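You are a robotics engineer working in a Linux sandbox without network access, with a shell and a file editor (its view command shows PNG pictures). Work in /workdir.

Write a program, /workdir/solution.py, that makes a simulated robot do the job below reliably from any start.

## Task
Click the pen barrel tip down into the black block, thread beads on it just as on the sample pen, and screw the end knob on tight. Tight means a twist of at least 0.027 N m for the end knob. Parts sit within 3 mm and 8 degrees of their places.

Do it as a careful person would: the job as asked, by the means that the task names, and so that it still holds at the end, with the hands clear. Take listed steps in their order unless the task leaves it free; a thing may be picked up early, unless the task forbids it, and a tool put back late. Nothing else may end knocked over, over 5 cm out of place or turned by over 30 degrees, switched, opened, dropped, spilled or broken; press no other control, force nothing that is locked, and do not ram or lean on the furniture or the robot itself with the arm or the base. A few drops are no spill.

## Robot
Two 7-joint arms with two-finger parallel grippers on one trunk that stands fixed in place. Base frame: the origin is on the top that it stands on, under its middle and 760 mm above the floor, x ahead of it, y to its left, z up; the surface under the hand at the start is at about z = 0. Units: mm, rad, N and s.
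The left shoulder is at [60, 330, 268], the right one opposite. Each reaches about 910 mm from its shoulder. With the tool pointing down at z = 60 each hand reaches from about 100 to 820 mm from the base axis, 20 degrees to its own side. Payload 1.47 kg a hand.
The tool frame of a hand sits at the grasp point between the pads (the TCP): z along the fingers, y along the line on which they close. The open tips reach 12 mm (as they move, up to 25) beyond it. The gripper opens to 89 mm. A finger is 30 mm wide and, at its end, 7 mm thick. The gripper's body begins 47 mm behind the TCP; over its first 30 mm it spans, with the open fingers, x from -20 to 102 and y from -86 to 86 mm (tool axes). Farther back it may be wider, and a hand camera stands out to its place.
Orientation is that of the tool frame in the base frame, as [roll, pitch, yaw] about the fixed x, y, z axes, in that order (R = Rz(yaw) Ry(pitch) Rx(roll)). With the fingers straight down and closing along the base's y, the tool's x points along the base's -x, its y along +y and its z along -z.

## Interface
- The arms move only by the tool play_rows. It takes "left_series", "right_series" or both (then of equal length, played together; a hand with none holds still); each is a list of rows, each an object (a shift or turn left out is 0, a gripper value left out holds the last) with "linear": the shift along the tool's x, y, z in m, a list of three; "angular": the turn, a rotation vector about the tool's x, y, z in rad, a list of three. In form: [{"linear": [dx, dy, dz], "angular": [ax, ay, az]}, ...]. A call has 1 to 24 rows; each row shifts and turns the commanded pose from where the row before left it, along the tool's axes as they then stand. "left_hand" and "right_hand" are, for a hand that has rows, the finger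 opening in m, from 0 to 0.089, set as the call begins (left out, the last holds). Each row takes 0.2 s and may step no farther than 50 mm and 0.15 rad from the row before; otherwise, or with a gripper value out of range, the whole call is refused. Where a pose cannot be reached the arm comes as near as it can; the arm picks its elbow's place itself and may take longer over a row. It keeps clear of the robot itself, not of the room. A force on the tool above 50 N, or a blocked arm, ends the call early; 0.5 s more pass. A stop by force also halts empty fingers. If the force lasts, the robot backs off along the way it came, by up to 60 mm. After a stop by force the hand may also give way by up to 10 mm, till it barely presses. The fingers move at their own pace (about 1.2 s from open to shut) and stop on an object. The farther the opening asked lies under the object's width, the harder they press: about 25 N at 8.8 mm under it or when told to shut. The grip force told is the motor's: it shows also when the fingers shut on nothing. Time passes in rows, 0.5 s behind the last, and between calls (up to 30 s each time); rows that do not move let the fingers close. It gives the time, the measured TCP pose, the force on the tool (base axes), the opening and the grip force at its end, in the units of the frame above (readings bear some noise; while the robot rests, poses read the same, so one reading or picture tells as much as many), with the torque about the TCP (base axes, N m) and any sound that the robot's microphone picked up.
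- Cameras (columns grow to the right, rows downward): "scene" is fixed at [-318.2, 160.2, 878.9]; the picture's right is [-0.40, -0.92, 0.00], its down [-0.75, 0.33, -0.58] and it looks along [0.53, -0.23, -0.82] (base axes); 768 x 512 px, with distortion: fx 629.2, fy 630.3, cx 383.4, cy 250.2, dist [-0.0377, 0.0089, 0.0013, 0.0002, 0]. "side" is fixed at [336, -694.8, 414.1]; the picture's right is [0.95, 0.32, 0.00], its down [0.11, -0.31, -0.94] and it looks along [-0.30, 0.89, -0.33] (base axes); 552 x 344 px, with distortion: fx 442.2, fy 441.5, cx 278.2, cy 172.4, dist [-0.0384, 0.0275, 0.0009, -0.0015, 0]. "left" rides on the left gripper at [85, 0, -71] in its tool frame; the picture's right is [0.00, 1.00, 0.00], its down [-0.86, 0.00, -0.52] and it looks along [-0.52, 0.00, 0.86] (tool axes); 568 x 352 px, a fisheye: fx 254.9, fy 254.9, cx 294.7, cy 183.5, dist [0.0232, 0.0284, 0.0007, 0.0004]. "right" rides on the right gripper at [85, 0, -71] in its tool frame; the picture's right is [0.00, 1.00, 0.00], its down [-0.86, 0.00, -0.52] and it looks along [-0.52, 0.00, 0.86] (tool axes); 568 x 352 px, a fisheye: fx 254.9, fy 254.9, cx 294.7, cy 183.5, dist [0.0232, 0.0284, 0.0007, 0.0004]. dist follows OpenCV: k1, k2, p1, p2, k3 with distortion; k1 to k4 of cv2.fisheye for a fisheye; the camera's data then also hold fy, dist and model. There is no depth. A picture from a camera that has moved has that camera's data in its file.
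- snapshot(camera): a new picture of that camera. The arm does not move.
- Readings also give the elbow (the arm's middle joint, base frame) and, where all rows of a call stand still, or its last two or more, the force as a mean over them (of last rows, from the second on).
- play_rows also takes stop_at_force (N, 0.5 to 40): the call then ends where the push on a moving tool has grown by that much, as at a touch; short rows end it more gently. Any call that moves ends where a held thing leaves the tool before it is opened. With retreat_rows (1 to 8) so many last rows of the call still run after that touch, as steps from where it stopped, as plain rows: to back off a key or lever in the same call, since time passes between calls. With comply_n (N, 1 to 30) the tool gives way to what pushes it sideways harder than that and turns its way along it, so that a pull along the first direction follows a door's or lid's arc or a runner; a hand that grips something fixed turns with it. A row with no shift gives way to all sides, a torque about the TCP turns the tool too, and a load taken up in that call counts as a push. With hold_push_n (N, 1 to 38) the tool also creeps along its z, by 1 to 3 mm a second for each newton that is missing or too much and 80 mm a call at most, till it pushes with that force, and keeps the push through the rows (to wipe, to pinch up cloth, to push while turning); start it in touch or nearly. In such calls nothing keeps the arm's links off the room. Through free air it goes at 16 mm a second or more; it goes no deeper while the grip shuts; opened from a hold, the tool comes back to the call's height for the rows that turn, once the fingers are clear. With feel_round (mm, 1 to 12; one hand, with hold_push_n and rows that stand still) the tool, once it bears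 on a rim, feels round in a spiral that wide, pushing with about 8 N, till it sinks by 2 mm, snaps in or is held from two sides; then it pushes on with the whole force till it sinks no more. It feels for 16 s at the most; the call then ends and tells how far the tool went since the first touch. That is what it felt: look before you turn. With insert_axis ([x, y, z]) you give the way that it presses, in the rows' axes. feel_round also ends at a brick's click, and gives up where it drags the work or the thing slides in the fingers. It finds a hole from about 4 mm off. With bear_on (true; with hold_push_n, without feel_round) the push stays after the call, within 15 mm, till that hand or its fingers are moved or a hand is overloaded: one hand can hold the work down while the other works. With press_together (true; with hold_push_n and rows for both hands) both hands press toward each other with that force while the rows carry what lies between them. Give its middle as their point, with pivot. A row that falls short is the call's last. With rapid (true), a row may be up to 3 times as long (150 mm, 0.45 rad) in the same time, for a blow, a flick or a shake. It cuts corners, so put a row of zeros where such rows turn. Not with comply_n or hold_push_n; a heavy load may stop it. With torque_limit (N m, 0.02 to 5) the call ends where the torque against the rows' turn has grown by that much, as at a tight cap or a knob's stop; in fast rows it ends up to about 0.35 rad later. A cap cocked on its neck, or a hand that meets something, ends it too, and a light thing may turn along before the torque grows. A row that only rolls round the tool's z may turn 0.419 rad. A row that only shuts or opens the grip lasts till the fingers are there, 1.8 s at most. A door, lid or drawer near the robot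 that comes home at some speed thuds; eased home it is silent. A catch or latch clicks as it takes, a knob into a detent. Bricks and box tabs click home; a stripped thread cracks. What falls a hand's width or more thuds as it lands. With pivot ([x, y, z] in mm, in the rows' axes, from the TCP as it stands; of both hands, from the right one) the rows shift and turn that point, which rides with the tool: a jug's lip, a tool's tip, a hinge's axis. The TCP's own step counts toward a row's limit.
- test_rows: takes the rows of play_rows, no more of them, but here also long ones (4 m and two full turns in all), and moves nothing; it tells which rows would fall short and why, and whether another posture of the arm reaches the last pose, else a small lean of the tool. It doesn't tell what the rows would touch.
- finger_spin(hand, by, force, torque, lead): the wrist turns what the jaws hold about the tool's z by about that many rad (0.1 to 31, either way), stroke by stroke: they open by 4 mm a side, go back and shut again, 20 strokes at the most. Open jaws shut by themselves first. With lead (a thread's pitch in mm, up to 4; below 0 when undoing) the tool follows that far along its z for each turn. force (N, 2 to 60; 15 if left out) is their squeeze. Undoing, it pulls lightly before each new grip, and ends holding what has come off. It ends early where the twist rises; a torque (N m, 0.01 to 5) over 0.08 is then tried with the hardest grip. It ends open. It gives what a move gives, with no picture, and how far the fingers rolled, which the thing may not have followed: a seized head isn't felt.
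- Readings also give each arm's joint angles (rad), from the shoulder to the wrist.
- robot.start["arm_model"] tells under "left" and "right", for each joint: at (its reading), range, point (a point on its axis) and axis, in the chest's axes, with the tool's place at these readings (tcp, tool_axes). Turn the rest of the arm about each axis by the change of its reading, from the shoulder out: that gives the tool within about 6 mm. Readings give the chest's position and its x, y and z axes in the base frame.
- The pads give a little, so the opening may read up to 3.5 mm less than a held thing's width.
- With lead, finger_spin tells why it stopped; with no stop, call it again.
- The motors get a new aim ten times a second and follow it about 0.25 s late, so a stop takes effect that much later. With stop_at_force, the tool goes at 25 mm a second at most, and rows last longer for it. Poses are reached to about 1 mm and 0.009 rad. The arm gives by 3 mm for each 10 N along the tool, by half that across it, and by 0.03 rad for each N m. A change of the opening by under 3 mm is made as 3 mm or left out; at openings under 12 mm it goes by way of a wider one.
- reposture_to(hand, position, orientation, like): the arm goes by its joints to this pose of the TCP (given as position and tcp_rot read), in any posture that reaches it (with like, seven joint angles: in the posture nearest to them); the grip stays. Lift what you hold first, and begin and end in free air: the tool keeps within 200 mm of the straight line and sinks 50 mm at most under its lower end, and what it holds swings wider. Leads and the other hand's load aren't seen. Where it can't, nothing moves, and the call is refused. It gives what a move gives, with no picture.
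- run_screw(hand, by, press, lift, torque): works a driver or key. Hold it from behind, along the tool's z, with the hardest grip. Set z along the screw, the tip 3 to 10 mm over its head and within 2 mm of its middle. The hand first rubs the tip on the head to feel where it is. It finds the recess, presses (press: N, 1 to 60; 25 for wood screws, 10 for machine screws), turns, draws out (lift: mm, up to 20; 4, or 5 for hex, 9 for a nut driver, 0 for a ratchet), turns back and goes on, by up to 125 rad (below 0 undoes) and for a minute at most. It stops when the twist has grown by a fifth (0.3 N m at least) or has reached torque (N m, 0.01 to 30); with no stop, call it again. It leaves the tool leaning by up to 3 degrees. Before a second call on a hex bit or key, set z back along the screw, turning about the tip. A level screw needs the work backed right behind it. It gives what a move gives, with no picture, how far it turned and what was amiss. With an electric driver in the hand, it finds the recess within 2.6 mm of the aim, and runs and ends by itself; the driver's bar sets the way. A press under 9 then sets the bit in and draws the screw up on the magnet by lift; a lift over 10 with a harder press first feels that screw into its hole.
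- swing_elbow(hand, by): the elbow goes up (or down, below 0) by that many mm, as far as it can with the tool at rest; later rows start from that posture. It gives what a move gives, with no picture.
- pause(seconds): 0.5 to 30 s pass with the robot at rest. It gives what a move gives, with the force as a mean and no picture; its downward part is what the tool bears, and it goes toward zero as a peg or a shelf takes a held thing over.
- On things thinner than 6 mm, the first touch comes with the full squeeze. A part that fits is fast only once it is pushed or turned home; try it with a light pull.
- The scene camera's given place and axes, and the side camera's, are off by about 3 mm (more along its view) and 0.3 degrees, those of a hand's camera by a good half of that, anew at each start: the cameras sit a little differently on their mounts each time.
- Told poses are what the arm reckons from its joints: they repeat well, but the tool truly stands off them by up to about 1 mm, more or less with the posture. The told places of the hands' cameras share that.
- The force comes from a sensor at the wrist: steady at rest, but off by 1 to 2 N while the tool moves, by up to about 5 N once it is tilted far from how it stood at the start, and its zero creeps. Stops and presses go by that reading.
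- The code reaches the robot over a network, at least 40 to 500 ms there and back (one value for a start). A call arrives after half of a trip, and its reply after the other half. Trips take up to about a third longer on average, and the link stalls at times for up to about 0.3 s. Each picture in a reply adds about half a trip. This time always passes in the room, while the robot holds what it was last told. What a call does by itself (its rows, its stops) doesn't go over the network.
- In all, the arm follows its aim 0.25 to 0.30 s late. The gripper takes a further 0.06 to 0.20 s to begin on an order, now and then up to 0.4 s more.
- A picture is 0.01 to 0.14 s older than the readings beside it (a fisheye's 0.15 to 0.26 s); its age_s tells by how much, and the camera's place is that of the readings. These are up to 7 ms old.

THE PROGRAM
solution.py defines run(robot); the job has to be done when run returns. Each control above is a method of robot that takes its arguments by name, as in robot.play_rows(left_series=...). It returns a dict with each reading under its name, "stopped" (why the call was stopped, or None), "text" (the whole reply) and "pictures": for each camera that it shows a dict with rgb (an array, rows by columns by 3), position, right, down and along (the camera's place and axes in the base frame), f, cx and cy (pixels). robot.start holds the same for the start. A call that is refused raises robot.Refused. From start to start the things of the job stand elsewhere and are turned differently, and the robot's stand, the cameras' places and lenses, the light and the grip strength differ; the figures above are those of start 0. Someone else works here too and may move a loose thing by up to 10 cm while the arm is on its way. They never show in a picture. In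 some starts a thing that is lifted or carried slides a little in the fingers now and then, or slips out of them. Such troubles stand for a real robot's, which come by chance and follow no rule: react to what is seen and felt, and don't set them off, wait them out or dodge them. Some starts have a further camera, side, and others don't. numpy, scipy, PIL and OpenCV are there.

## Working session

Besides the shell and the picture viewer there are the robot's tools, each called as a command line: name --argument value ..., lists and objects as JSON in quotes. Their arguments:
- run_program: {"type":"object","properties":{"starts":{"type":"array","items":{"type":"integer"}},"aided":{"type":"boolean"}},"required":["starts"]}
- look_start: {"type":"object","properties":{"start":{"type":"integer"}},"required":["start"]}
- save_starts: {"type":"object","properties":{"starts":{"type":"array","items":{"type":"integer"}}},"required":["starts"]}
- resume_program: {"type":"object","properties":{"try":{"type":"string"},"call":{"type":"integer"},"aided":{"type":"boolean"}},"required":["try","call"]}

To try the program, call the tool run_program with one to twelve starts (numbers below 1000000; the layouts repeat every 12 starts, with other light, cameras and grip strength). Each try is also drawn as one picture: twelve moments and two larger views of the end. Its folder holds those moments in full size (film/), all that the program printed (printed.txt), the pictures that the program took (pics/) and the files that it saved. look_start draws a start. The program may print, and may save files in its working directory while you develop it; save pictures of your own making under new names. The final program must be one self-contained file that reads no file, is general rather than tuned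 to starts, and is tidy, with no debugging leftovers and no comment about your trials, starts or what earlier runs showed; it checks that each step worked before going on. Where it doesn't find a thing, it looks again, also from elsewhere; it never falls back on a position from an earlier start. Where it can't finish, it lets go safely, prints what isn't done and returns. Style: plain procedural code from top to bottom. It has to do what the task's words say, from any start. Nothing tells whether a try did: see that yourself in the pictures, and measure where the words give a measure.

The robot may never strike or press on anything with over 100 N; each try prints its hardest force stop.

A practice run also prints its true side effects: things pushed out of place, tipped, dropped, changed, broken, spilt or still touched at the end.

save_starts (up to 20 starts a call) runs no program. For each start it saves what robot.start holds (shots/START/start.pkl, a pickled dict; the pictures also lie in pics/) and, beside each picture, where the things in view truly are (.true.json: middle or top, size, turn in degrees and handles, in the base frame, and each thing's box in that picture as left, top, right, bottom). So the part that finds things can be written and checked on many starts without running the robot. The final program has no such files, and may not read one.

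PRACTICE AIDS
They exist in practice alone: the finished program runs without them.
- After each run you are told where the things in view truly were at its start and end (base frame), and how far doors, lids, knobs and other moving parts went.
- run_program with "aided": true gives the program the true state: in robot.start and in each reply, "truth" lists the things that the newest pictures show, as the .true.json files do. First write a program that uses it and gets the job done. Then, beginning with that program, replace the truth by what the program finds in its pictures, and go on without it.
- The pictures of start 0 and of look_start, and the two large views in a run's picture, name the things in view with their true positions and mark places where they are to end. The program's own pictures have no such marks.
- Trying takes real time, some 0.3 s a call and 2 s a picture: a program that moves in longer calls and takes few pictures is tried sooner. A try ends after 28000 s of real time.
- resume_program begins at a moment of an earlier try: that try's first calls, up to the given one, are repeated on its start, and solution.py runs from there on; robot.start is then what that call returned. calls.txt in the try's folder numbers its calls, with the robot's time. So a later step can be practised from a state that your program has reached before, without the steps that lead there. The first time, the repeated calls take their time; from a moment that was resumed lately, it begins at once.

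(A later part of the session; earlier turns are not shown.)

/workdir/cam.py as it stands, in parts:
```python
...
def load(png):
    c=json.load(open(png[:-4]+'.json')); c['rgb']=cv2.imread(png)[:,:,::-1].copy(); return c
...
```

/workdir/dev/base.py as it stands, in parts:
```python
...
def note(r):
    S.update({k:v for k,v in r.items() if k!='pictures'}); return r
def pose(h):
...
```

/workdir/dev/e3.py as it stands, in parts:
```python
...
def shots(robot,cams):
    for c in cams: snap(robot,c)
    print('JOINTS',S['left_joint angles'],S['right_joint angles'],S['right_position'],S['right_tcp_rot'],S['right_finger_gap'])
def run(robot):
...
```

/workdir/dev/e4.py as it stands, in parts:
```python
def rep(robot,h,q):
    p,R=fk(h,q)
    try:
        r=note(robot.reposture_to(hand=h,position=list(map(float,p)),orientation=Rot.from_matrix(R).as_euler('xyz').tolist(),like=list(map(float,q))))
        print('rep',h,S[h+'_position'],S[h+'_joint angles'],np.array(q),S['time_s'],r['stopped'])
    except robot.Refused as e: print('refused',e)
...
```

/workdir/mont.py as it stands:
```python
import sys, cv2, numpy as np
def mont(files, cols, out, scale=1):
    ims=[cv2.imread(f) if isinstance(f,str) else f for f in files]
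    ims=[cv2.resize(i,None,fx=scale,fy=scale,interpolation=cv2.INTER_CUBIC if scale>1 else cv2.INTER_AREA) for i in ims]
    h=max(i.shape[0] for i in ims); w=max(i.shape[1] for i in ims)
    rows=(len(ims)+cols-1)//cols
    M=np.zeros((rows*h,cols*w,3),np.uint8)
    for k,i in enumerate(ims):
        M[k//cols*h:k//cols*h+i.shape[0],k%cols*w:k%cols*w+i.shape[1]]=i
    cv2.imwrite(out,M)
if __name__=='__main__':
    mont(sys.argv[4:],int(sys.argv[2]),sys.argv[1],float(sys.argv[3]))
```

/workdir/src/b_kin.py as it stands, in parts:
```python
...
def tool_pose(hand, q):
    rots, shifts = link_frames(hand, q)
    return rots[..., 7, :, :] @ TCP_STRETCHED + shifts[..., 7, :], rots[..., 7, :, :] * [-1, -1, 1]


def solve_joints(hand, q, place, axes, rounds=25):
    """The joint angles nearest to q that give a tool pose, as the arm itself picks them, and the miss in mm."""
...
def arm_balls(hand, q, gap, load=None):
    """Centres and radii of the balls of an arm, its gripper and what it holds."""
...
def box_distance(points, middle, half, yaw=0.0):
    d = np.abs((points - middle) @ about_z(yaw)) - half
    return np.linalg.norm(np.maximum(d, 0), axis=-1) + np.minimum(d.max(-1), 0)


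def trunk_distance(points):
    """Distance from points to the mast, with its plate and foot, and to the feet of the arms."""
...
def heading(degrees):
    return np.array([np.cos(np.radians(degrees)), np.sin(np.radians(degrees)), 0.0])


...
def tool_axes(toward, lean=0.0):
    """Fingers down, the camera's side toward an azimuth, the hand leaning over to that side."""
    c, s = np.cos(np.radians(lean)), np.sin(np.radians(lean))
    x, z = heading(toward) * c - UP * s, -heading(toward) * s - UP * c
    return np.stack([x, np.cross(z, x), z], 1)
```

View /workdir/v/a.png

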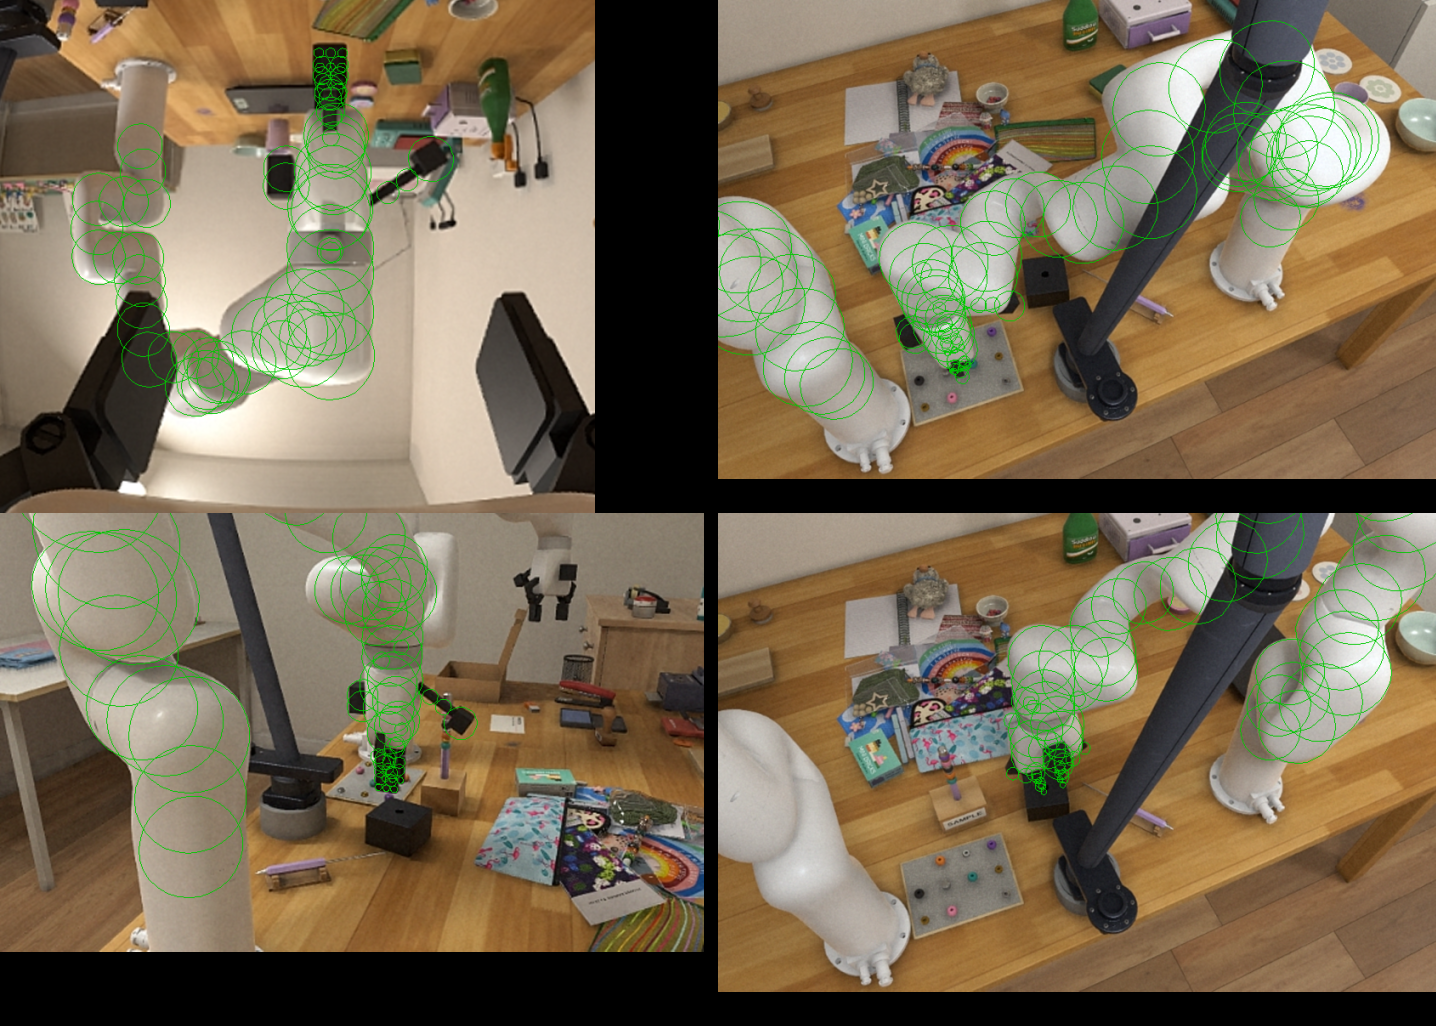

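```bash
cd /workdir; cat > src/c_move.py <<'E'
# ---------------------------------------------------------------- planning and moving

NOW = {}    # the newest readings
ROOM = {}   # name: (middle, half sizes, yaw) of the things that the arms keep clear of
LOAD = {}   # hand: balls of what it holds, in the tool frame
HIGH = 255  # height of the finger tips at which a hand clears both pens


def note(reply):
    NOW.update({key: value for key, value in reply.items() if key != "pictures"})
    return reply


def pose(hand):
    return np.array(NOW[hand + "_position"], float), Rotation.from_euler("xyz", NOW[hand + "_tcp_rot"]).as_matrix()


def joints(hand):
    return np.array(NOW[hand + "_joint angles"], float)


def gap(hand):
    return NOW[hand + "_finger_gap"]


def clearance(hand, q, opening, spare=(), other=None):
    """The least room that an arm has in postures q; things named in spare may come near its fingers."""
    points, radii = arm_balls(hand, q, opening, LOAD.get(hand))
    link = np.concatenate([LINK_BALLS[:, 0], np.full(len(radii) - len(LINK_BALLS), 7)])
    slim = np.arange(len(radii)) >= len(LINK_BALLS) + len(HAND_BALLS)
    room = np.where(link >= 3, trunk_distance(points) - radii + 8 * slim, 999)
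    room = np.minimum(room, np.where(slim, 999, points[..., 2] - radii - np.where(link < 7, 60, 15)))
    clutter = np.maximum(np.abs(points[..., 1]) - 420, points[..., 0] - 540) > 0
    room = np.minimum(room, np.where(clutter, points[..., 2] - radii - 280, 999))
    for name, box in ROOM.items():
        room = np.minimum(room, box_distance(points, *box) - radii + 999 * (slim & (name in spare)))
    least = room.min(-1)
    if other is None:
        other = (joints(OTHER[hand]), gap(OTHER[hand]))
    far_points, far_radii = arm_balls(OTHER[hand], *other, LOAD.get(OTHER[hand]))
    far_points, far_radii = far_points.astype(np.float32), far_radii.astype(np.float32)
    outer = points[..., link >= 3, :].astype(np.float32)
    apart = (outer ** 2).sum(-1)[..., None] + (far_points ** 2).sum(-1) - 2 * outer @ far_points.T
    apart = (np.sqrt(np.maximum(apart, 0)) - far_radii).min(-1) - radii[link >= 3]
    own = np.linalg.norm(points[..., link >= 6, None, :] - points[..., None, link <= 2, :], axis=-1)
    own = (own - radii[link <= 2]).min(-1) - radii[link >= 6]
    return np.minimum(least, np.minimum(apart.min(-1), own.min(-1)))


def joint_room(q):
    return np.minimum(q - JOINT_LOW, JOINT_HIGH - q).min(-1)


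def first_guesses(hand, place, axes):
    """Rough postures for a tool pose, with the elbow swung various ways."""
    wrist = place - 247 * axes[:, 2] - [60, 330 * SIDE[hand], 268]
    face = -SIDE[hand] * np.arctan2(wrist[1], wrist[0])
    guesses = [[face + swing, bend, roll, 1.9, 0, 1.2, 0] for swing, bend, roll in
               [(0, 0.2, 0), (-0.6, 0.4, 0.7), (-1.1, 0.7, 1.3), (-1.6, 0.5, 1.8), (0.6, 0.4, -0.7),
                (0.6, -0.5, -0.5), (-0.6, -0.5, 0.5), (-1.4, -0.4, 1.4), (-2.2, 0.3, 2.2)]]
    guesses = np.array(guesses, float)
    _, now = tool_pose(hand, guesses)
    level = Rotation.from_matrix(np.swapaxes(now, 1, 2) @ axes).as_quat()
    spin = 2 * np.arctan2(level[:, 2], level[:, 3])
    guesses[:, 6] = (-SIDE[hand] * spin + np.pi) % (2 * np.pi) - np.pi
    return guesses


def plan(hand, ways, opening, spare=(), enough=30.0, other=None):
    """Rate ways (lists of tool poses), each from several postures. Gives (score, way's index, first posture), best first."""
    q = np.concatenate([first_guesses(hand, *way[0]) for way in ways])
    which = np.repeat(np.arange(len(ways)), len(q) // len(ways))
    places = np.array([[p for p, _ in way] for way in ways], float)[which]
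    axes = np.array([[a for _, a in way] for way in ways])[which]
    q, miss = solve_joints(hand, q, places[:, 0], axes[:, 0], 40)
    q = (q + np.pi) % (2 * np.pi) - np.pi
    keep = (miss < 1) & (joint_room(q) > 0.1)
    if not keep.any():
        return []
    q, which, places, axes = q[keep], which[keep], places[keep], axes[keep]
    first = q.copy()
    score = np.minimum(clearance(hand, q, opening, spare, other), enough)
    slack = joint_room(q)
    for k in range(1, places.shape[1]):
        turn = Rotation.from_matrix(np.swapaxes(axes[:, k - 1], 1, 2) @ axes[:, k]).as_rotvec()
        shift = places[:, k] - places[:, k - 1]
        count = int(max(np.linalg.norm(shift, axis=1).max() / 30, np.linalg.norm(turn, axis=1).max() / 0.15)) + 1
        for part in np.arange(1, count + 1) / count:
            q, miss = solve_joints(hand, q, places[:, k - 1] + part * shift,
                                   axes[:, k - 1] @ Rotation.from_rotvec(part * turn).as_matrix(), 3)
            score = np.minimum(score, clearance(hand, q, opening, spare, other) - miss)
            slack = np.minimum(slack, joint_room(q))
    score -= 200 * np.maximum(0.2 - slack, 0) + 2 * np.abs(q - first).max(1)
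    return [(score[i], which[i], first[i]) for i in np.argsort(-score)]


def rows_between(start, end, step=40.0, turn=0.14):
    (p0, a0), (p1, a1) = start, end
    spin = Rotation.from_matrix(a0.T @ a1).as_rotvec()
    count = int(max(np.linalg.norm(p1 - p0) / step, np.linalg.norm(spin) / turn)) + 1
    return [{"linear": ((p1 - p0) @ a0 @ Rotation.from_rotvec(spin * k / count).as_matrix() / count / 1000).tolist(),
             "angular": (spin / count).tolist()} for k in range(count)]


def play(robot, hand, rows, opening=None, **more):
    """Play rows on one hand; gives the reason for an early end, or None."""
    if opening is not None:
        more[hand + "_hand"] = opening / 1000
    for k in range(0, len(rows), 24):
        reply = note(robot.play_rows(**{hand + "_series": rows[k:k + 24]}, **more))
        if reply["stopped"]:
            return reply["stopped"]
    return None


def move(robot, hand, place, axes=None, step=40.0, **more):
    """Move the tool along a straight line."""
    start = pose(hand)
    end = (np.asarray(place, float), start[1] if axes is None else axes)
    return play(robot, hand, rows_between(start, end, step), **more)


def shift(robot, hand, by, **more):
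    return move(robot, hand, pose(hand)[0] + by, **more)


def settle(robot, hand, place, axes, within=0.25):
    """Move to a pose and take out what the arm is left off by."""
    for _ in range(4):
        stopped = move(robot, hand, place, axes)
        if stopped or np.linalg.norm(pose(hand)[0] - place) < within:
            break
    return stopped


def set_fingers(robot, hand, opening):
    play(robot, hand, [{}], opening)


def reposture(robot, hand, q):
    place, axes = tool_pose(hand, q)
    return note(robot.reposture_to(hand=hand, position=place.tolist(), like=np.asarray(q, float).tolist(),
                                   orientation=Rotation.from_matrix(axes).as_euler("xyz").tolist()))["stopped"]


E
cat > dev/lib.py <<'E'
import glob,sys,json,pickle,time
sys.path[:0]=['/workdir','/workdir/dev']
for _f in sorted(glob.glob('/workdir/src/*.py')): exec(compile(open(_f).read(),_f,'exec'))
np.set_printoptions(precision=2,suppress=True,linewidth=170)
def truth(s):
    return json.load(open(f'/workdir/shots/{s%12}/pics/000_scene.true.json'))['things']
def room_from(s):
    T=truth(s); g=lambda n:[t for t in T if t['name']==n]
    b=g('steel pen block')[0]; sp=[152,90] if s%12 in (2,3,5) else [202,140]
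    ROOM.clear()
    ROOM['block']=(np.array(b['centre']),np.array([35,35,24]),b['yaw'])
    ROOM['stand']=(np.array([*sp,24]),np.array([30,32,24]),0)
    ROOM['sample']=(np.array([*sp,95]),np.array([8,8,95]),0)
    return b,g('pen barrel')[0],g('round bead')+g('spacer bead'),g('end knob')[0]
E
cat > dev/p1.py <<'E'
from lib import *
PARK=np.array([-1.57,0.1,1.0,1.7,0,1.4,1.5])
print(tool_pose('left',PARK)[0])
for h in ('left','right'): NOW[h+'_joint angles']=PARK; NOW[h+'_finger_gap']=25
for s in range(12):
    b,bar,beads,knob=room_from(s)
    az=(bar['yaw']+360)%360-180; g=np.array(bar['centre'])-25*heading(az); g[2]=19.5
    out=f'{s:2d} '
    for h in ('left','right'):
        for lean in (0,10,20):
            A=tool_axes(az,lean);p=g-17*A[:,2]
            r=plan(h,[[(p+UP*240,A),(p,A)]],25)
            out+=f' {r[0][0]:4.0f}' if r else ' none'
        out+=' |'
    for h in ('left','right'):
        for a in (120,150,180,210):
            A=tool_axes(a,-75);p=np.r_[b['centre'][:2],72]-17*A[:,2]
            r=plan(h,[[(p+UP*200,A),(p,A)]],25,spare=('block',))
            out+=f' {r[0][0]:4.0f}' if r else ' none'
        out+=' |'
    print(out)
for s in range(12):
    b,bar,beads,knob=room_from(s);out=f'{s:2d} ';t0=time.time()
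    ROOM['pen']=(np.r_[b['centre'][:2],92],np.array([8,8,92]),0)
    for x in beads+[knob]:
        for lean in (0,12,20,28):
            azs=np.arange(-105,181,15);ways=[]
            for a in azs:
                A=tool_axes(a,lean);p=np.r_[x['centre'][:2],7]-25*A[:,2]-A[:,0]*(11 if lean else 0)
                ways.append([(p+UP*250,A),(p,A)])
            r=plan('right',ways,22)
            if r[0][0]>19 or x is knob:break
        out+=f' {lean:2d}/{azs[r[0][1]]:4d}:{r[0][0]:3.0f}|'
    print(out,round(time.time()-t0))
E
cd dev; time python3 p1.py
```

```text
[471.13 600.41 323.55]
 0    29   29   14 |  -32   15   14 |   24   24   24   23 |   -0   23   24   24 |
 1    27   27   29 |  -12    7   21 |   16   21   24   -7 |  -23   20   24   -6 |
 2    24   27   25 | -159 -105  -37 |    1   24   24   23 | none   23   23   24 |
 3    19   29   29 |  -28  -70 -119 |   19   24   24   23 |  -37   23   24   24 |
 4    29   29   29 |   -7  -27  -21 |   24   24   24   23 |   -2   23   24   24 |
 5    29   29   21 |  -95  -91  -44 |   21   24   24   23 |  -26   23   24   24 |
 6    29   29   29 |   14   17   24 |   22   24   24    1 |   -8   23   24    2 |
 7    18   24   27 |    1  -14  -22 |   24   24   24   23 |    0   23   24   24 |
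 8    -5   -2    3 |  -16   -9    3 |   24   24   24   22 |   -7   23   24   22 |
 9    29   25   21 |   10   18   21 |   24   24   24   23 |    2   23   24   24 |
10    29   29   25 |  -27   13   24 |   24   24   24   23 |   -8   23   24   24 |
11    25   28   29 |  -24  -12   15 |   24   24   24   23 |   -1   23   24   24 |
 0   0/ -45: 29|  0/ -75: 26| 28/ -75: 15|  0/ -45: 29|  0/ 165: 25| 28/-105: 10|  0/ 120: 29|  0/  30: 21|  0/  45: 29|  0/ -45: 24| 2
 1   0/ -45: 29|  0/  15: 25| 28/-105: 17|  0/-105: 29| 28/ 150: 15| 20/-105: 22|  0/ 135: 21| 20/ 180: 19|  0/ 120: 24|  0/-105: 29| 3
 2   0/  15: 29|  0/   0: 29|  0/ -45: 19|  0/-105: 29| 20/ 120: 21|  0/ -60: 25| 12/ 105: 19|  0/  15: 29| 20/  75: 23|  0/   0: 29| 2
 3   0/ 135: 29|  0/ 180: 29| 12/ -60: 25|  0/-105: 29| 12/  30: 19|  0/ 120: 27| 12/ 105: 20|  0/ 180: 29| 12/  60: 22|  0/   0: 29| 2
 4   0/ -45: 29|  0/ -60: 21| 20/-105: 23|  0/   0: 29|  0/ -30: 29|  0/ -60: 27| 12/  45: 27|  0/  45: 29|  0/ 120: 29|  0/ -30: 29| 2
 5   0/   0: 28|  0/   0: 29|  0/ -60: 24|  0/ 135: 29| 12/  45: 20|  0/ -90: 29| 12/  75: 19|  0/ 150: 29| 20/  90: 22|  0/   0: 29| 2
 6   0/ -30: 29|  0/  15: 29| 28/ -75: 15|  0/ -45: 29|  0/ 120: 29| 28/-105: 14|  0/ 135: 28|  0/ -45: 29|  0/ 135: 29|  0/ -45: 29| 3
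 7   0/ -15: 29|  0/-105: 29| 12/ -60: 26|  0/-105: 29|  0/  30: 24|  0/ -90: 29| 20/ 105: 25|  0/ -45: 29| 12/  60: 25|  0/-105: 29| 2
 8   0/ -45: 29|  0/  15: 29| 12/ -60: 20|  0/ 120: 29|  0/ 135: 26|  0/ 120: 25| 12/  75: 20|  0/  75: 29| 12/  45: 29|  0/ -15: 29| 2
 9   0/ -45: 29|  0/  15: 29| 12/ -60: 22|  0/   0: 29|  0/ -30: 29|  0/  15: 29| 20/  75: 22|  0/ 150: 29|  0/ -60: 21|  0/-105: 29| 2
10   0/  90: 29|  0/-105: 29| 12/ -60: 25|  0/  15: 29|  0/ 135: 29|  0/ -90: 29| 20/  90: 21|  0/ 120: 29| 12/  45: 29|  0/ -90: 29| 2
11   0/ -45: 29|  0/ -45: 29| 20/-105: 21|  0/-105: 29|  0/ 135: 29| 12/ -90: 27| 12/ 120: 28|  0/  45: 29|  0/  30: 28|  0/-105: 29| 2
real	0m31.661s
user	0m28.390s
sys	0m3.458s
```

```bash
cd /workdir; cat > dev/dbg.py <<'E'
import json, pickle
np.set_printoptions(precision=2,suppress=True,linewidth=170)
TRUTH={}
def snap(robot,c):
    r=note(robot.snapshot(camera=c)); absorb(r); return r['pictures'][c]
def absorb(r):
    T=r.get('truth') or []
    if isinstance(T,dict): T=T.get('things',T)
    for n in set(t['name'] for t in T): TRUTH[n]=[t for t in T if t['name']==n]
def tr(n,i=0): return TRUTH[n][i]
def show(n): print('   TRUE',n,[(t['centre'],t['yaw'],t['tilt']) for t in TRUTH.get(n,[])])
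def st(h,tag=''):
    print(tag,h,np.array(NOW[h+'_position']),'F',NOW[h+'_force'],'M',NOW[h+'_moment'],'gap',gap(h),NOW[h+'_finger_force'],'t',NOW['time_s'],NOW.get('stopped') or '',[ (k,v) for k,v in NOW.items() if 'sound' in k or 'heard' in k])
PARK=np.array([-1.57,0.1,1.0,1.7,0,1.4,1.5])
def room():
    b=tr('steel pen block'); sp=[152,90] if b['centre'][1]<-40 else [202,140]
    ROOM['block']=(np.array(b['centre']),np.array([35,35,24]),b['yaw'])
    ROOM['stand']=(np.array([*sp,24]),np.array([30,32,24]),0)
    ROOM['sample']=(np.array([*sp,95]),np.array([8,8,95]),0)
E
cat > dev/e5.py <<'E'
def run(robot):
    note(robot.start); absorb(robot.start); print(type(robot.start['truth']), list(TRUTH))
    room(); b=tr('steel pen block'); bar=tr('pen barrel')
    play(robot,'left',[{}],25)
    c=np.r_[b['centre'][:2],70.]
    A=tool_axes(-40,25); p=c+150*heading(-40)+UP*40-85*A[:,0]+71*A[:,2]
    print(reposture(robot,'right',PARK))
    az=(bar['yaw']+360)%360-180; g=np.array(bar['centre'])-25*heading(az); g[2]=19.5
    A=tool_axes(az,15);p=g-18*A[:,2]
    r=plan('left',[[(p+UP*240,A),(p,A)]],25);print(r[0])
    print(reposture(robot,'left',r[0][2]));st('left')
    move(robot,'left',p+UP*60,A); snap(robot,'left')
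    settle(robot,'left',p+UP*15,A); snap(robot,'left');st('left')
    print(move(robot,'left',p,A,stop_at_force=4));st('left');snap(robot,'left')
    set_fingers(robot,'left',0);st('left');snap(robot,'left');show('pen barrel')
    note(robot.pause(seconds=2));st('left')
    print(shift(robot,'left',UP*30));st('left');snap(robot,'left');show('pen barrel')
    print(shift(robot,'left',UP*210));st('left');snap(robot,'left');show('pen barrel')
    corner=(b['yaw']+90)
    flats=gap('left')<10.3
    a=corner+(0 if flats else 30); a=a+60*np.round((185-a)/60); print('az',a,flats)
    A=tool_axes(a,-75);p=np.r_[b['centre'][:2],48+60.5]-18*A[:,2]
    r=plan('left',[[(p+UP*200,A),(p-UP*38,A)]],12,spare=('block',));print(r[0])
    print(reposture(robot,'left',r[0][2]));st('left');snap(robot,'left');show('pen barrel')
    move(robot,'left',p+UP*30,A);settle(robot,'left',p+UP*5,A);st('left');snap(robot,'left');show('pen barrel')
    ways=[]
    for o in (-30,-45,-60,-75):
        for lean in (10,25,40):
            B=tool_axes(o,lean); q=c+190*heading(o)+UP*60-85*B[:,0]+71*B[:,2]; ways.append([(q+UP*200,B),(q,B)])
    r=plan('right',ways,89);print(r[:3]); print(reposture(robot,'right',r[0][2])); move(robot,'right',*ways[r[0][1]][1]); snap(robot,'right')
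    note(robot.pause(seconds=1));st('left')
    f0=np.array(NOW['left_force'])
    for k in range(22):
        f=np.array(NOW['left_force'])-f0
        side=np.r_[f[:2],0]*0.15
        stp=shift(robot,'left',side-UP*3)
        st('left',str(k)); 
        if stp or f[2]>25: print(NOW['text']);break
    snap(robot,'right');show('pen barrel');show('steel pen block')
    set_fingers(robot,'left',25);st('left');snap(robot,'right');snap(robot,'left');show('pen barrel')
E
cat > mk.sh <<'E'
#!/bin/bash
cd /workdir; cat src/*.py "$@" > solution.py; python3 -m py_compile solution.py
E
chmod +x mk.sh; ./mk.sh dev/dbg.py dev/e5.py
```

```text
(no output)
```

run_program --starts '[0]' --aided true

```text
start 0: the program crashed; ended at 32 s after 20 calls; force stops 0; side effects: bp barrel is still touched; picture: runs/006_start0/film.png
truly, at the start (base frame, mm): steel pen block middle [164.0, 2.0, 24.0], turned -104.0 degrees; round bead middle [79.0, 159.0, 12.0], turned -94.0 degrees; spacer bead middle [42.0, 246.0, 9.0], turned -94.0 degrees; round bead middle [125.0, 198.0, 12.0], turned -94.0 degrees; spacer bead middle [33.0, 121.0, 9.0], turned -94.0 degrees; round bead middle [85.0, 243.0, 12.0], turned -94.0 degrees; spacer bead middle [122.0, 156.0, 9.0], turned -94.0 degrees; round bead middle [39.0, 204.0, 12.0], turned -94.0 degrees; spacer bead middle [76.0, 118.0, 9.0], turned -94.0 degrees; round bead middle [118.0, 114.0, 12.0], turned -94.0 degrees; pen barrel middle [93.0, -114.0, 20.0], turned -144.0 degrees; end knob middle [82.0, 201.0, 13.0], turned -94.0 degrees; beaded pen middle [481.0, 70.0, 13.0], turned -108.0 degrees; mesh gift bag middle [499.0, 43.0, 1.0], turned -90.0 degrees; rainbow slider bag middle [550.0, 50.0, 7.0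], turned -90.0 degrees; satin pouch middle [461.0, 30.0, 2.0], turned -90.0 degrees
truly, at the end (base frame, mm): steel pen block middle [164.0, 2.0, 24.0], turned -104.0 degrees; round bead middle [79.0, 159.0, 12.0], turned -94.0 degrees; spacer bead middle [42.0, 246.0, 9.0], turned -94.0 degrees; round bead middle [125.0, 198.0, 12.0], turned -94.0 degrees; spacer bead middle [33.0, 121.0, 9.0], turned -94.0 degrees; round bead middle [85.0, 243.0, 12.0], turned -94.0 degrees; spacer bead middle [122.0, 156.0, 9.0], turned -94.0 degrees; round bead middle [39.0, 204.0, 12.0], turned -94.0 degrees; spacer bead middle [76.0, 118.0, 9.0], turned -94.0 degrees; round bead middle [118.0, 114.0, 12.0], turned -94.0 degrees; pen barrel middle [93.0, -113.0, 259.0], turned -72.0 degrees; end knob middle [82.0, 201.0, 13.0], turned -94.0 degrees; pen rest middle [67.0, -133.0, 9.0], turned -54.0 degrees; sample pen middle [202.0, 140.0, 100.0], turned -90.0 degrees; filled resin mould middle [505.0, -450.0, 7.0], turned -90.0 degrees; postal scale middle [310.0, -510.0, 9.0], turned -90.0 degrees
<class 'list'> ['spacer bead', 'satin pouch', 'rainbow slider bag', 'end knob', 'pen barrel', 'round bead', 'mesh gift bag', 'steel pen block', 'beaded pen']
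None
(np.float64(25.52258580078929), np.int64(0), array([ 1.4 , -0.17,  0.03,  2.13,  0.27,  1.07,  1.94]))
None
 left [  76.2 -126.2  277.3] F [0.2, -0.2, 0.2] M [0.04, 0.01, 0.0] gap 24.8 0.0 t 10.9  []
 left [  76.  -126.1   52.4] F [0.0, 0.0, 0.1] M [0.01, -0.01, 0.0] gap 24.8 0.0 t 18.2  []
None
 left [  76.2 -125.5   37.1] F [-0.1, 0.0, 0.4] M [0.0, -0.03, 0.01] gap 24.8 0.0 t 20.5  []
 left [  76.1 -125.4   37.2] F [0.0, -0.2, 0.5] M [0.03, 0.01, -0.01] gap 12.9 25.1 t 22.9  []
   TRUE pen barrel [([92.0, -113.0, 20.0], -56.0, 90)]
 left [  76.2 -125.4   37.2] F [0.0, -0.1, 0.5] M [0.03, 0.0, -0.01] gap 12.9 24.7 t 26.5  []
None
 left [  76.8 -125.3   66.5] F [0.1, -0.2, -0.3] M [0.01, 0.01, -0.01] gap 12.9 25.0 t 27.7  []
   TRUE pen barrel [([93.0, -114.0, 49.0], -71.0, 90)]
None
 left [  76.7 -124.2  276.6] F [0.2, -0.5, 0.1] M [0.08, 0.02, -0.03] gap 12.9 24.4 t 30.4  []
   TRUE pen barrel [([93.0, -113.0, 259.0], -72.0, 90)]
az 196.0 False
(np.float64(22.25308127504122), np.int64(0), array([ 0.53,  0.02,  0.05,  2.15,  0.91,  1.95, -2.4 ]))
Traceback (most recent call last):
  File "solution.py", line 352, in run
    print(reposture(robot,'left',r[0][2]));st('left');snap(robot,'left');show('pen barrel')
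          ~~~~~~~~~^^^^^^^^^^^^^^^^^^^^^^
  File "solution.py", line 306, in reposture
    return note(robot.reposture_to(hand=hand, position=place.tolist(), like=np.asarray(q, float).tolist(),
                ~~~~~~~~~~~~~~~~~~^^^^^^^^^^^^^^^^^^^^^^^^^^^^^^^^^^^^^^^^^^^^^^^^^^^^^^^^^^^^^^^^^^^^^^^^
Refused: it found no way there; nothing moved
```

```bash
cd /workdir; cd runs/006_start0/pics; python3 - <<'E'
import sys,glob; sys.path[:0]=['/workdir']
import cv2; from mont import mont
fs=sorted(glob.glob('*_left.png'))[2:]
print(fs)
mont([cv2.imread(f)[100:330,205:385] for f in fs],5,'/workdir/v/a.png',2)
E
```

```text
['013_left.png', '015_left.png', '017_left.png', '021_left.png', '024_left.png']
```

View /workdir/v/a.png

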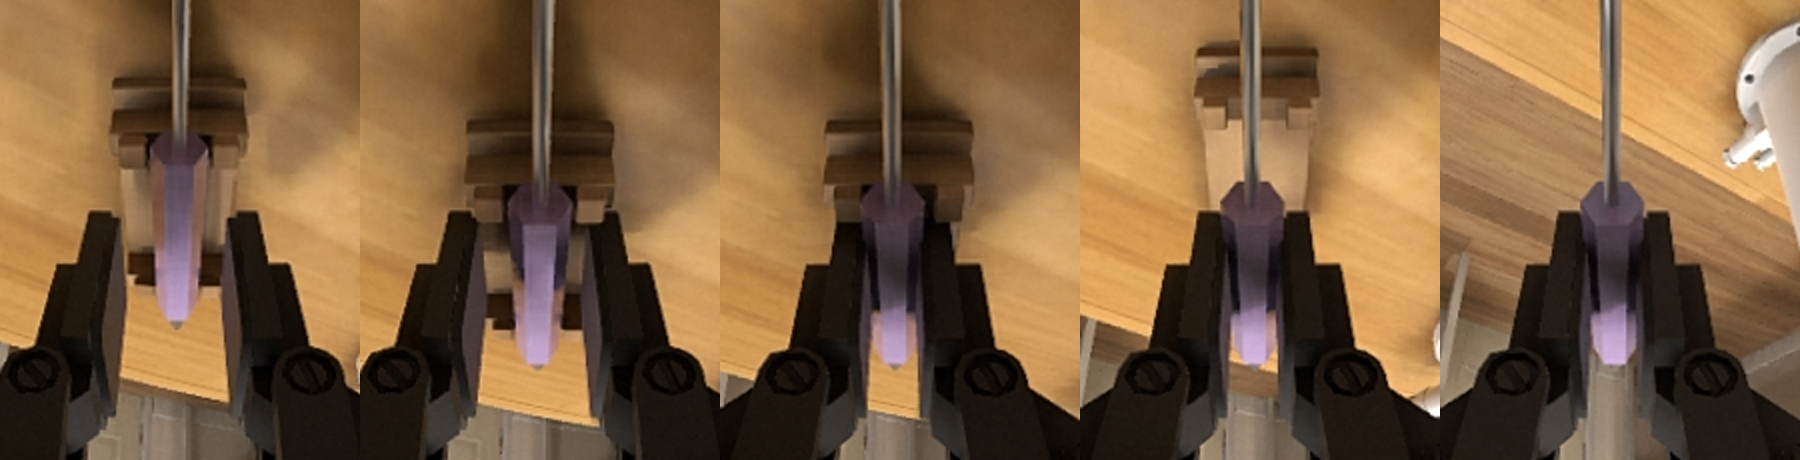

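```bash
cd /workdir; python3 - <<'E'
s=open('src/c_move.py').read()
a=s.index('def reposture')
s=s[:a]+'''def reposture(robot, hand, goal, depth=0):
    """Go straight by the joints, in legs short enough that the tool swings little."""
    start = joints(hand)
    places, axes = tool_pose(hand, np.linspace(start, goal, 9))
    swing = np.linalg.norm(places - np.linspace(places[0], places[-1], 9), axis=1).max()
    if swing < 120 and places[:, 2].min() > min(places[0, 2], places[-1, 2]) - 30:
        try:
            return note(robot.reposture_to(hand=hand, position=places[-1].tolist(), like=list(map(float, goal)),
                                           orientation=Rotation.from_matrix(axes[-1]).as_euler("xyz").tolist()))["stopped"]
        except robot.Refused:
            pass
    if depth == 3:
        return "no way"
    return reposture(robot, hand, (start + goal) / 2, depth + 1) or reposture(robot, hand, goal, depth + 1)


def route_room(hand, stops):
    """The least room along a route through postures."""
    q = np.concatenate([np.linspace(a, b, int(np.abs(b - a).max() / 0.07) + 2) for a, b in zip(stops, stops[1:])])
    lowest = tool_pose(hand, q)[0][:, 2]
    return min(clearance(hand, q, gap(hand)).min(), 30 + lowest.min() - min(lowest[0], lowest[-1], 200),
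               30 + 300 * (joint_room(q).min() - 0.05))


def travel(robot, hand, goal):
    """Take the arm to a posture, by a detour if the direct way is not clear."""
    start, goal = joints(hand), np.asarray(goal, float)
    wanted = min(24, clearance(hand, np.array([start, goal]), gap(hand)).min() - 1)
    routes = [[start, goal]]
    between = np.linspace(start, goal, 4)
    places, axes = tool_pose(hand, between)
    line = np.linspace(places[0], places[-1], 4)[1:3]
    for out in ([0, 0, 0], [0, 0, 60], [70, 0, 40], [140, 0, 60], [70, 0, 130], [220, 0, 100]):
        vias, _ = solve_joints(hand, between[1:3], line + out, axes[1:3])
        routes.append([start, *vias, goal])
    chance = np.random.default_rng(0)
    routes += [[start, (start + goal) / 2 + chance.normal(0, 0.35, 7), goal] for _ in range(120)]
    best, most = None, -np.inf
    for route in routes:
        room = route_room(hand, route)
        if room > most:
            best, most = route, room
        if room >= wanted:
            break
    if most < min(wanted, 8):
        return "no way"
    for stop in best[1:]:
        stopped = reposture(robot, hand, stop)
        if stopped:
            return stopped
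    return None


'''
open('src/c_move.py','w').write(s)
E
sed -i 's/reposture(robot/travel(robot/' dev/e5.py;  ./mk.sh dev/dbg.py dev/e5.py
```

```text
(no output)
```

run_program --starts '[0]' --aided true

```text
start 0: the program ran to its end; ended at 91 s after 61 calls; force stops 0; side effects: none; picture: runs/007_start0/film.png
truly, at the start (base frame, mm): steel pen block middle [164.0, 2.0, 24.0], turned -104.0 degrees; round bead middle [79.0, 159.0, 12.0], turned -94.0 degrees; spacer bead middle [42.0, 246.0, 9.0], turned -94.0 degrees; round bead middle [125.0, 198.0, 12.0], turned -94.0 degrees; spacer bead middle [33.0, 121.0, 9.0], turned -94.0 degrees; round bead middle [85.0, 243.0, 12.0], turned -94.0 degrees; spacer bead middle [122.0, 156.0, 9.0], turned -94.0 degrees; round bead middle [39.0, 204.0, 12.0], turned -94.0 degrees; spacer bead middle [76.0, 118.0, 9.0], turned -94.0 degrees; round bead middle [118.0, 114.0, 12.0], turned -94.0 degrees; pen barrel middle [93.0, -114.0, 20.0], turned -144.0 degrees; end knob middle [82.0, 201.0, 13.0], turned -94.0 degrees; beaded pen middle [481.0, 70.0, 13.0], turned -108.0 degrees; mesh gift bag middle [499.0, 43.0, 1.0], turned -90.0 degrees; rainbow slider bag middle [550.0, 50.0, 7.0], turned -90.0 degrees; satin pouch middle [461.0, 30.0, 2.0], turned -90.0 degrees
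truly, at the end (base frame, mm): steel pen block middle [164.0, 2.0, 24.0], turned -104.0 degrees; round bead middle [79.0, 159.0, 12.0], turned -94.0 degrees; spacer bead middle [42.0, 246.0, 9.0], turned -94.0 degrees; round bead middle [125.0, 198.0, 12.0], turned -94.0 degrees; spacer bead middle [33.0, 121.0, 9.0], turned -94.0 degrees; round bead middle [85.0, 243.0, 12.0], turned -94.0 degrees; spacer bead middle [122.0, 156.0, 9.0], turned -94.0 degrees; round bead middle [39.0, 204.0, 12.0], turned -94.0 degrees; spacer bead middle [76.0, 118.0, 9.0], turned -94.0 degrees; round bead middle [118.0, 114.0, 12.0], turned -94.0 degrees; pen barrel middle [165.0, 2.0, 95.0], turned -164.0 degrees; end knob middle [82.0, 201.0, 13.0], turned -94.0 degrees; sample pen middle [202.0, 140.0, 100.0], turned -90.0 degrees; sample stand middle [203.0, 140.0, 24.0], turned -90.0 degrees; pen rest middle [67.0, -133.0, 9.0], turned -54.0 degrees; flamingo pencil pouch flap middle [340.0, 72.0, 13.0], turned to -0.0 degrees (shut 0.0, open 40.0)
truly, parts that move: flamingo pencil pouch zip slider slides from 0 (shut) to 209 (open) mm: 0 at the start, 0 to 0 on the way, 0 at the end; flamingo pencil pouch flap turns from 0 (shut) to 40 (open) degrees: -0 at the start, -0 to -0 on the way, -0 at the end; mesh zip pouch zip slider slides from 0 (shut) to 181 (open) mm: 0 at the start, 0 to 0 on the way, 0 at the end; mesh zip pouch flap turns from 0 (shut) to 40 (open) degrees: -0 at the start, -0 to -0 on the way, -0 at the end
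.7 102.7] F [0.0, 0.0, 0.6] M [0.09, -0.1, 0.0] gap 12.9 25.3 t 69.9  []
5 left [180.9   5.7  99.7] F [-0.1, 0.1, 0.9] M [0.08, -0.14, 0.02] gap 12.9 24.8 t 71.0  []
6 left [180.7   6.   97.1] F [0.0, 2.2, 3.5] M [0.17, -0.04, 0.0] gap 12.9 25.1 t 72.2  []
7 left [180.7   6.2  94.6] F [-0.1, 1.2, 3.3] M [0.14, -0.05, -0.01] gap 12.9 25.5 t 73.3  []
8 left [180.8   6.4  91.4] F [-0.2, 0.3, 3.5] M [0.12, -0.06, -0.04] gap 12.9 24.7 t 74.5  []
9 left [180.8   6.5  89.7] F [0.0, 1.0, 7.3] M [0.12, 0.0, -0.04] gap 12.9 24.8 t 75.7  []
10 left [180.9   6.4  88.3] F [-0.1, 1.9, 12.6] M [0.15, 0.08, -0.05] gap 12.9 25.0 t 76.8  []
11 left [181.1   6.4  84.4] F [-0.2, 1.4, 8.5] M [0.09, 0.06, -0.01] gap 12.9 25.1 t 78.1  []
12 left [180.7   6.5  81.3] F [0.1, 1.4, 8.6] M [0.09, 0.04, 0.0] gap 12.9 24.7 t 79.2  []
13 left [180.9   6.4  78.6] F [0.0, 1.5, 8.5] M [0.08, 0.07, -0.01] gap 12.9 25.2 t 80.4  []
14 left [181.    6.6  75.3] F [-0.2, 1.1, 8.7] M [0.05, 0.06, 0.01] gap 12.9 24.8 t 81.7  [('heard', 'snap')]
15 left [181.1   6.8  74.1] F [-0.8, 0.4, 13.8] M [0.06, 0.13, -0.05] gap 12.9 24.7 t 82.9  [('heard', 'snap')]
16 left [181.4   6.6  73.9] F [0.0, 3.9, 23.5] M [0.15, 0.27, -0.07] gap 12.9 24.9 t 84.0  [('heard', 'snap')]
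17 left [181.8   6.6  73.6] F [-0.5, 4.0, 32.3] M [0.11, 0.45, -0.08] gap 12.9 25.3 t 85.2  [('heard', 'snap')]
18 left [181.2   6.7  71.6] F [-0.3, 2.8, 33.8] M [0.07, 0.49, -0.08] gap 12.9 24.9 t 86.4  [('heard', 'snap')]
time_s: 86.4
left_position: [181.2, 6.7, 71.6]
left_tcp_rot: [3.133, -1.337, -2.861]
left_force: [-0.3, 2.8, 33.8]
left_moment: [0.07, 0.49, -0.08]
left_finger_gap: 12.9
left_finger_force: 24.9
left_joint angles: [0.532, 0.579, 0.103, 2.169, 0.836, 1.553, -2.803]
left_elbow: [233.1, 222.0, 483.9]
right_position: [189.1, -88.4, 75.0]
right_tcp_rot: [3.141, 0.176, -1.307]
right_force: [0.4, -0.2, 0.3]
right_moment: [0.02, 0.05, 0.01]
right_finger_gap: 88.8
right_finger_force: 0.1
right_joint angles: [0.386, -0.579, 0.782, 2.964, 0.897, 0.681, 1.679]
right_elbow: [-74.1, -344.0, 532.9]
left joints allow a turn about the tool's z of: [1.571, -6.109]
chest position: [-0.1, -0.0, 268.0]
chest axes: [[1.0, 0.0, 0.0002], [0.0, 1.0, 0.0], [-0.0002, 0.0, 1.0]]
   TRUE pen barrel [([165.0, 2.0, 95.0], -164.0, 1)]
   TRUE steel pen block [([164.0, 2.0, 24.0], -104.0, 0)]
 left [181.2   6.7  71.7] F [0.1, -0.2, 0.8] M [0.09, -0.09, -0.03] gap 25.2 0.1 t 89.4  [('heard', 'snap')]
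   TRUE pen barrel [([165.0, 2.0, 95.0], -164.0, 1)]
```

```bash
cd /workdir; sed -n 14,27p runs/007_start0/printed.txt | cut -c1-200; cd runs/007_start0/pics;  python3 ../../../mont.py ../../../v/a.png 2 1.4 $(ls *_left.png | tail -n 2) $(ls *_right.png | tail -n 3 | sed -n '1p;3p')
```

```text
   TRUE pen barrel [([93.0, -113.0, 50.0], -60.0, 90)]
None
 left [  76.8 -125.3  276.6] F [0.0, -0.4, -0.1] M [0.06, 0.0, -0.01] gap 12.9 25.0 t 36.4  []
   TRUE pen barrel [([94.0, -113.0, 259.0], -63.0, 90)]
az 196.0 False
(np.float64(22.25308127504122), np.int64(0), array([ 0.53,  0.02,  0.05,  2.15,  0.91,  1.95, -2.4 ]))
None
 left [181.5   6.3 313.1] F [0.0, 0.0, 0.4] M [0.07, -0.06, -0.01] gap 12.9 24.8 t 44.8  []
   TRUE pen barrel [([164.0, 1.0, 334.0], -164.0, 1)]
 left [181.2   6.7 118.2] F [-0.1, 0.1, 0.2] M [0.06, -0.05, 0.02] gap 12.9 25.6 t 52.1  []
   TRUE pen barrel [([164.0, 2.0, 139.0], -164.0, 0)]
[(np.float64(15.085602823139586), np.int64(9), array([ 0.32, -0.95,  0.45,  2.58,  0.53,  1.42,  1.84])), (np.float64(13.609808704536688), np.int64(9), array([ 0.38, -0.93,  0.41,  2.58,  0.5 ,  1.4 ,
None
 left [181.1   6.7 118.1] F [-0.3, 0.4, 0.4] M [0.05, -0.08, 0.06] gap 12.9 25.3 t 64.0  []
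```

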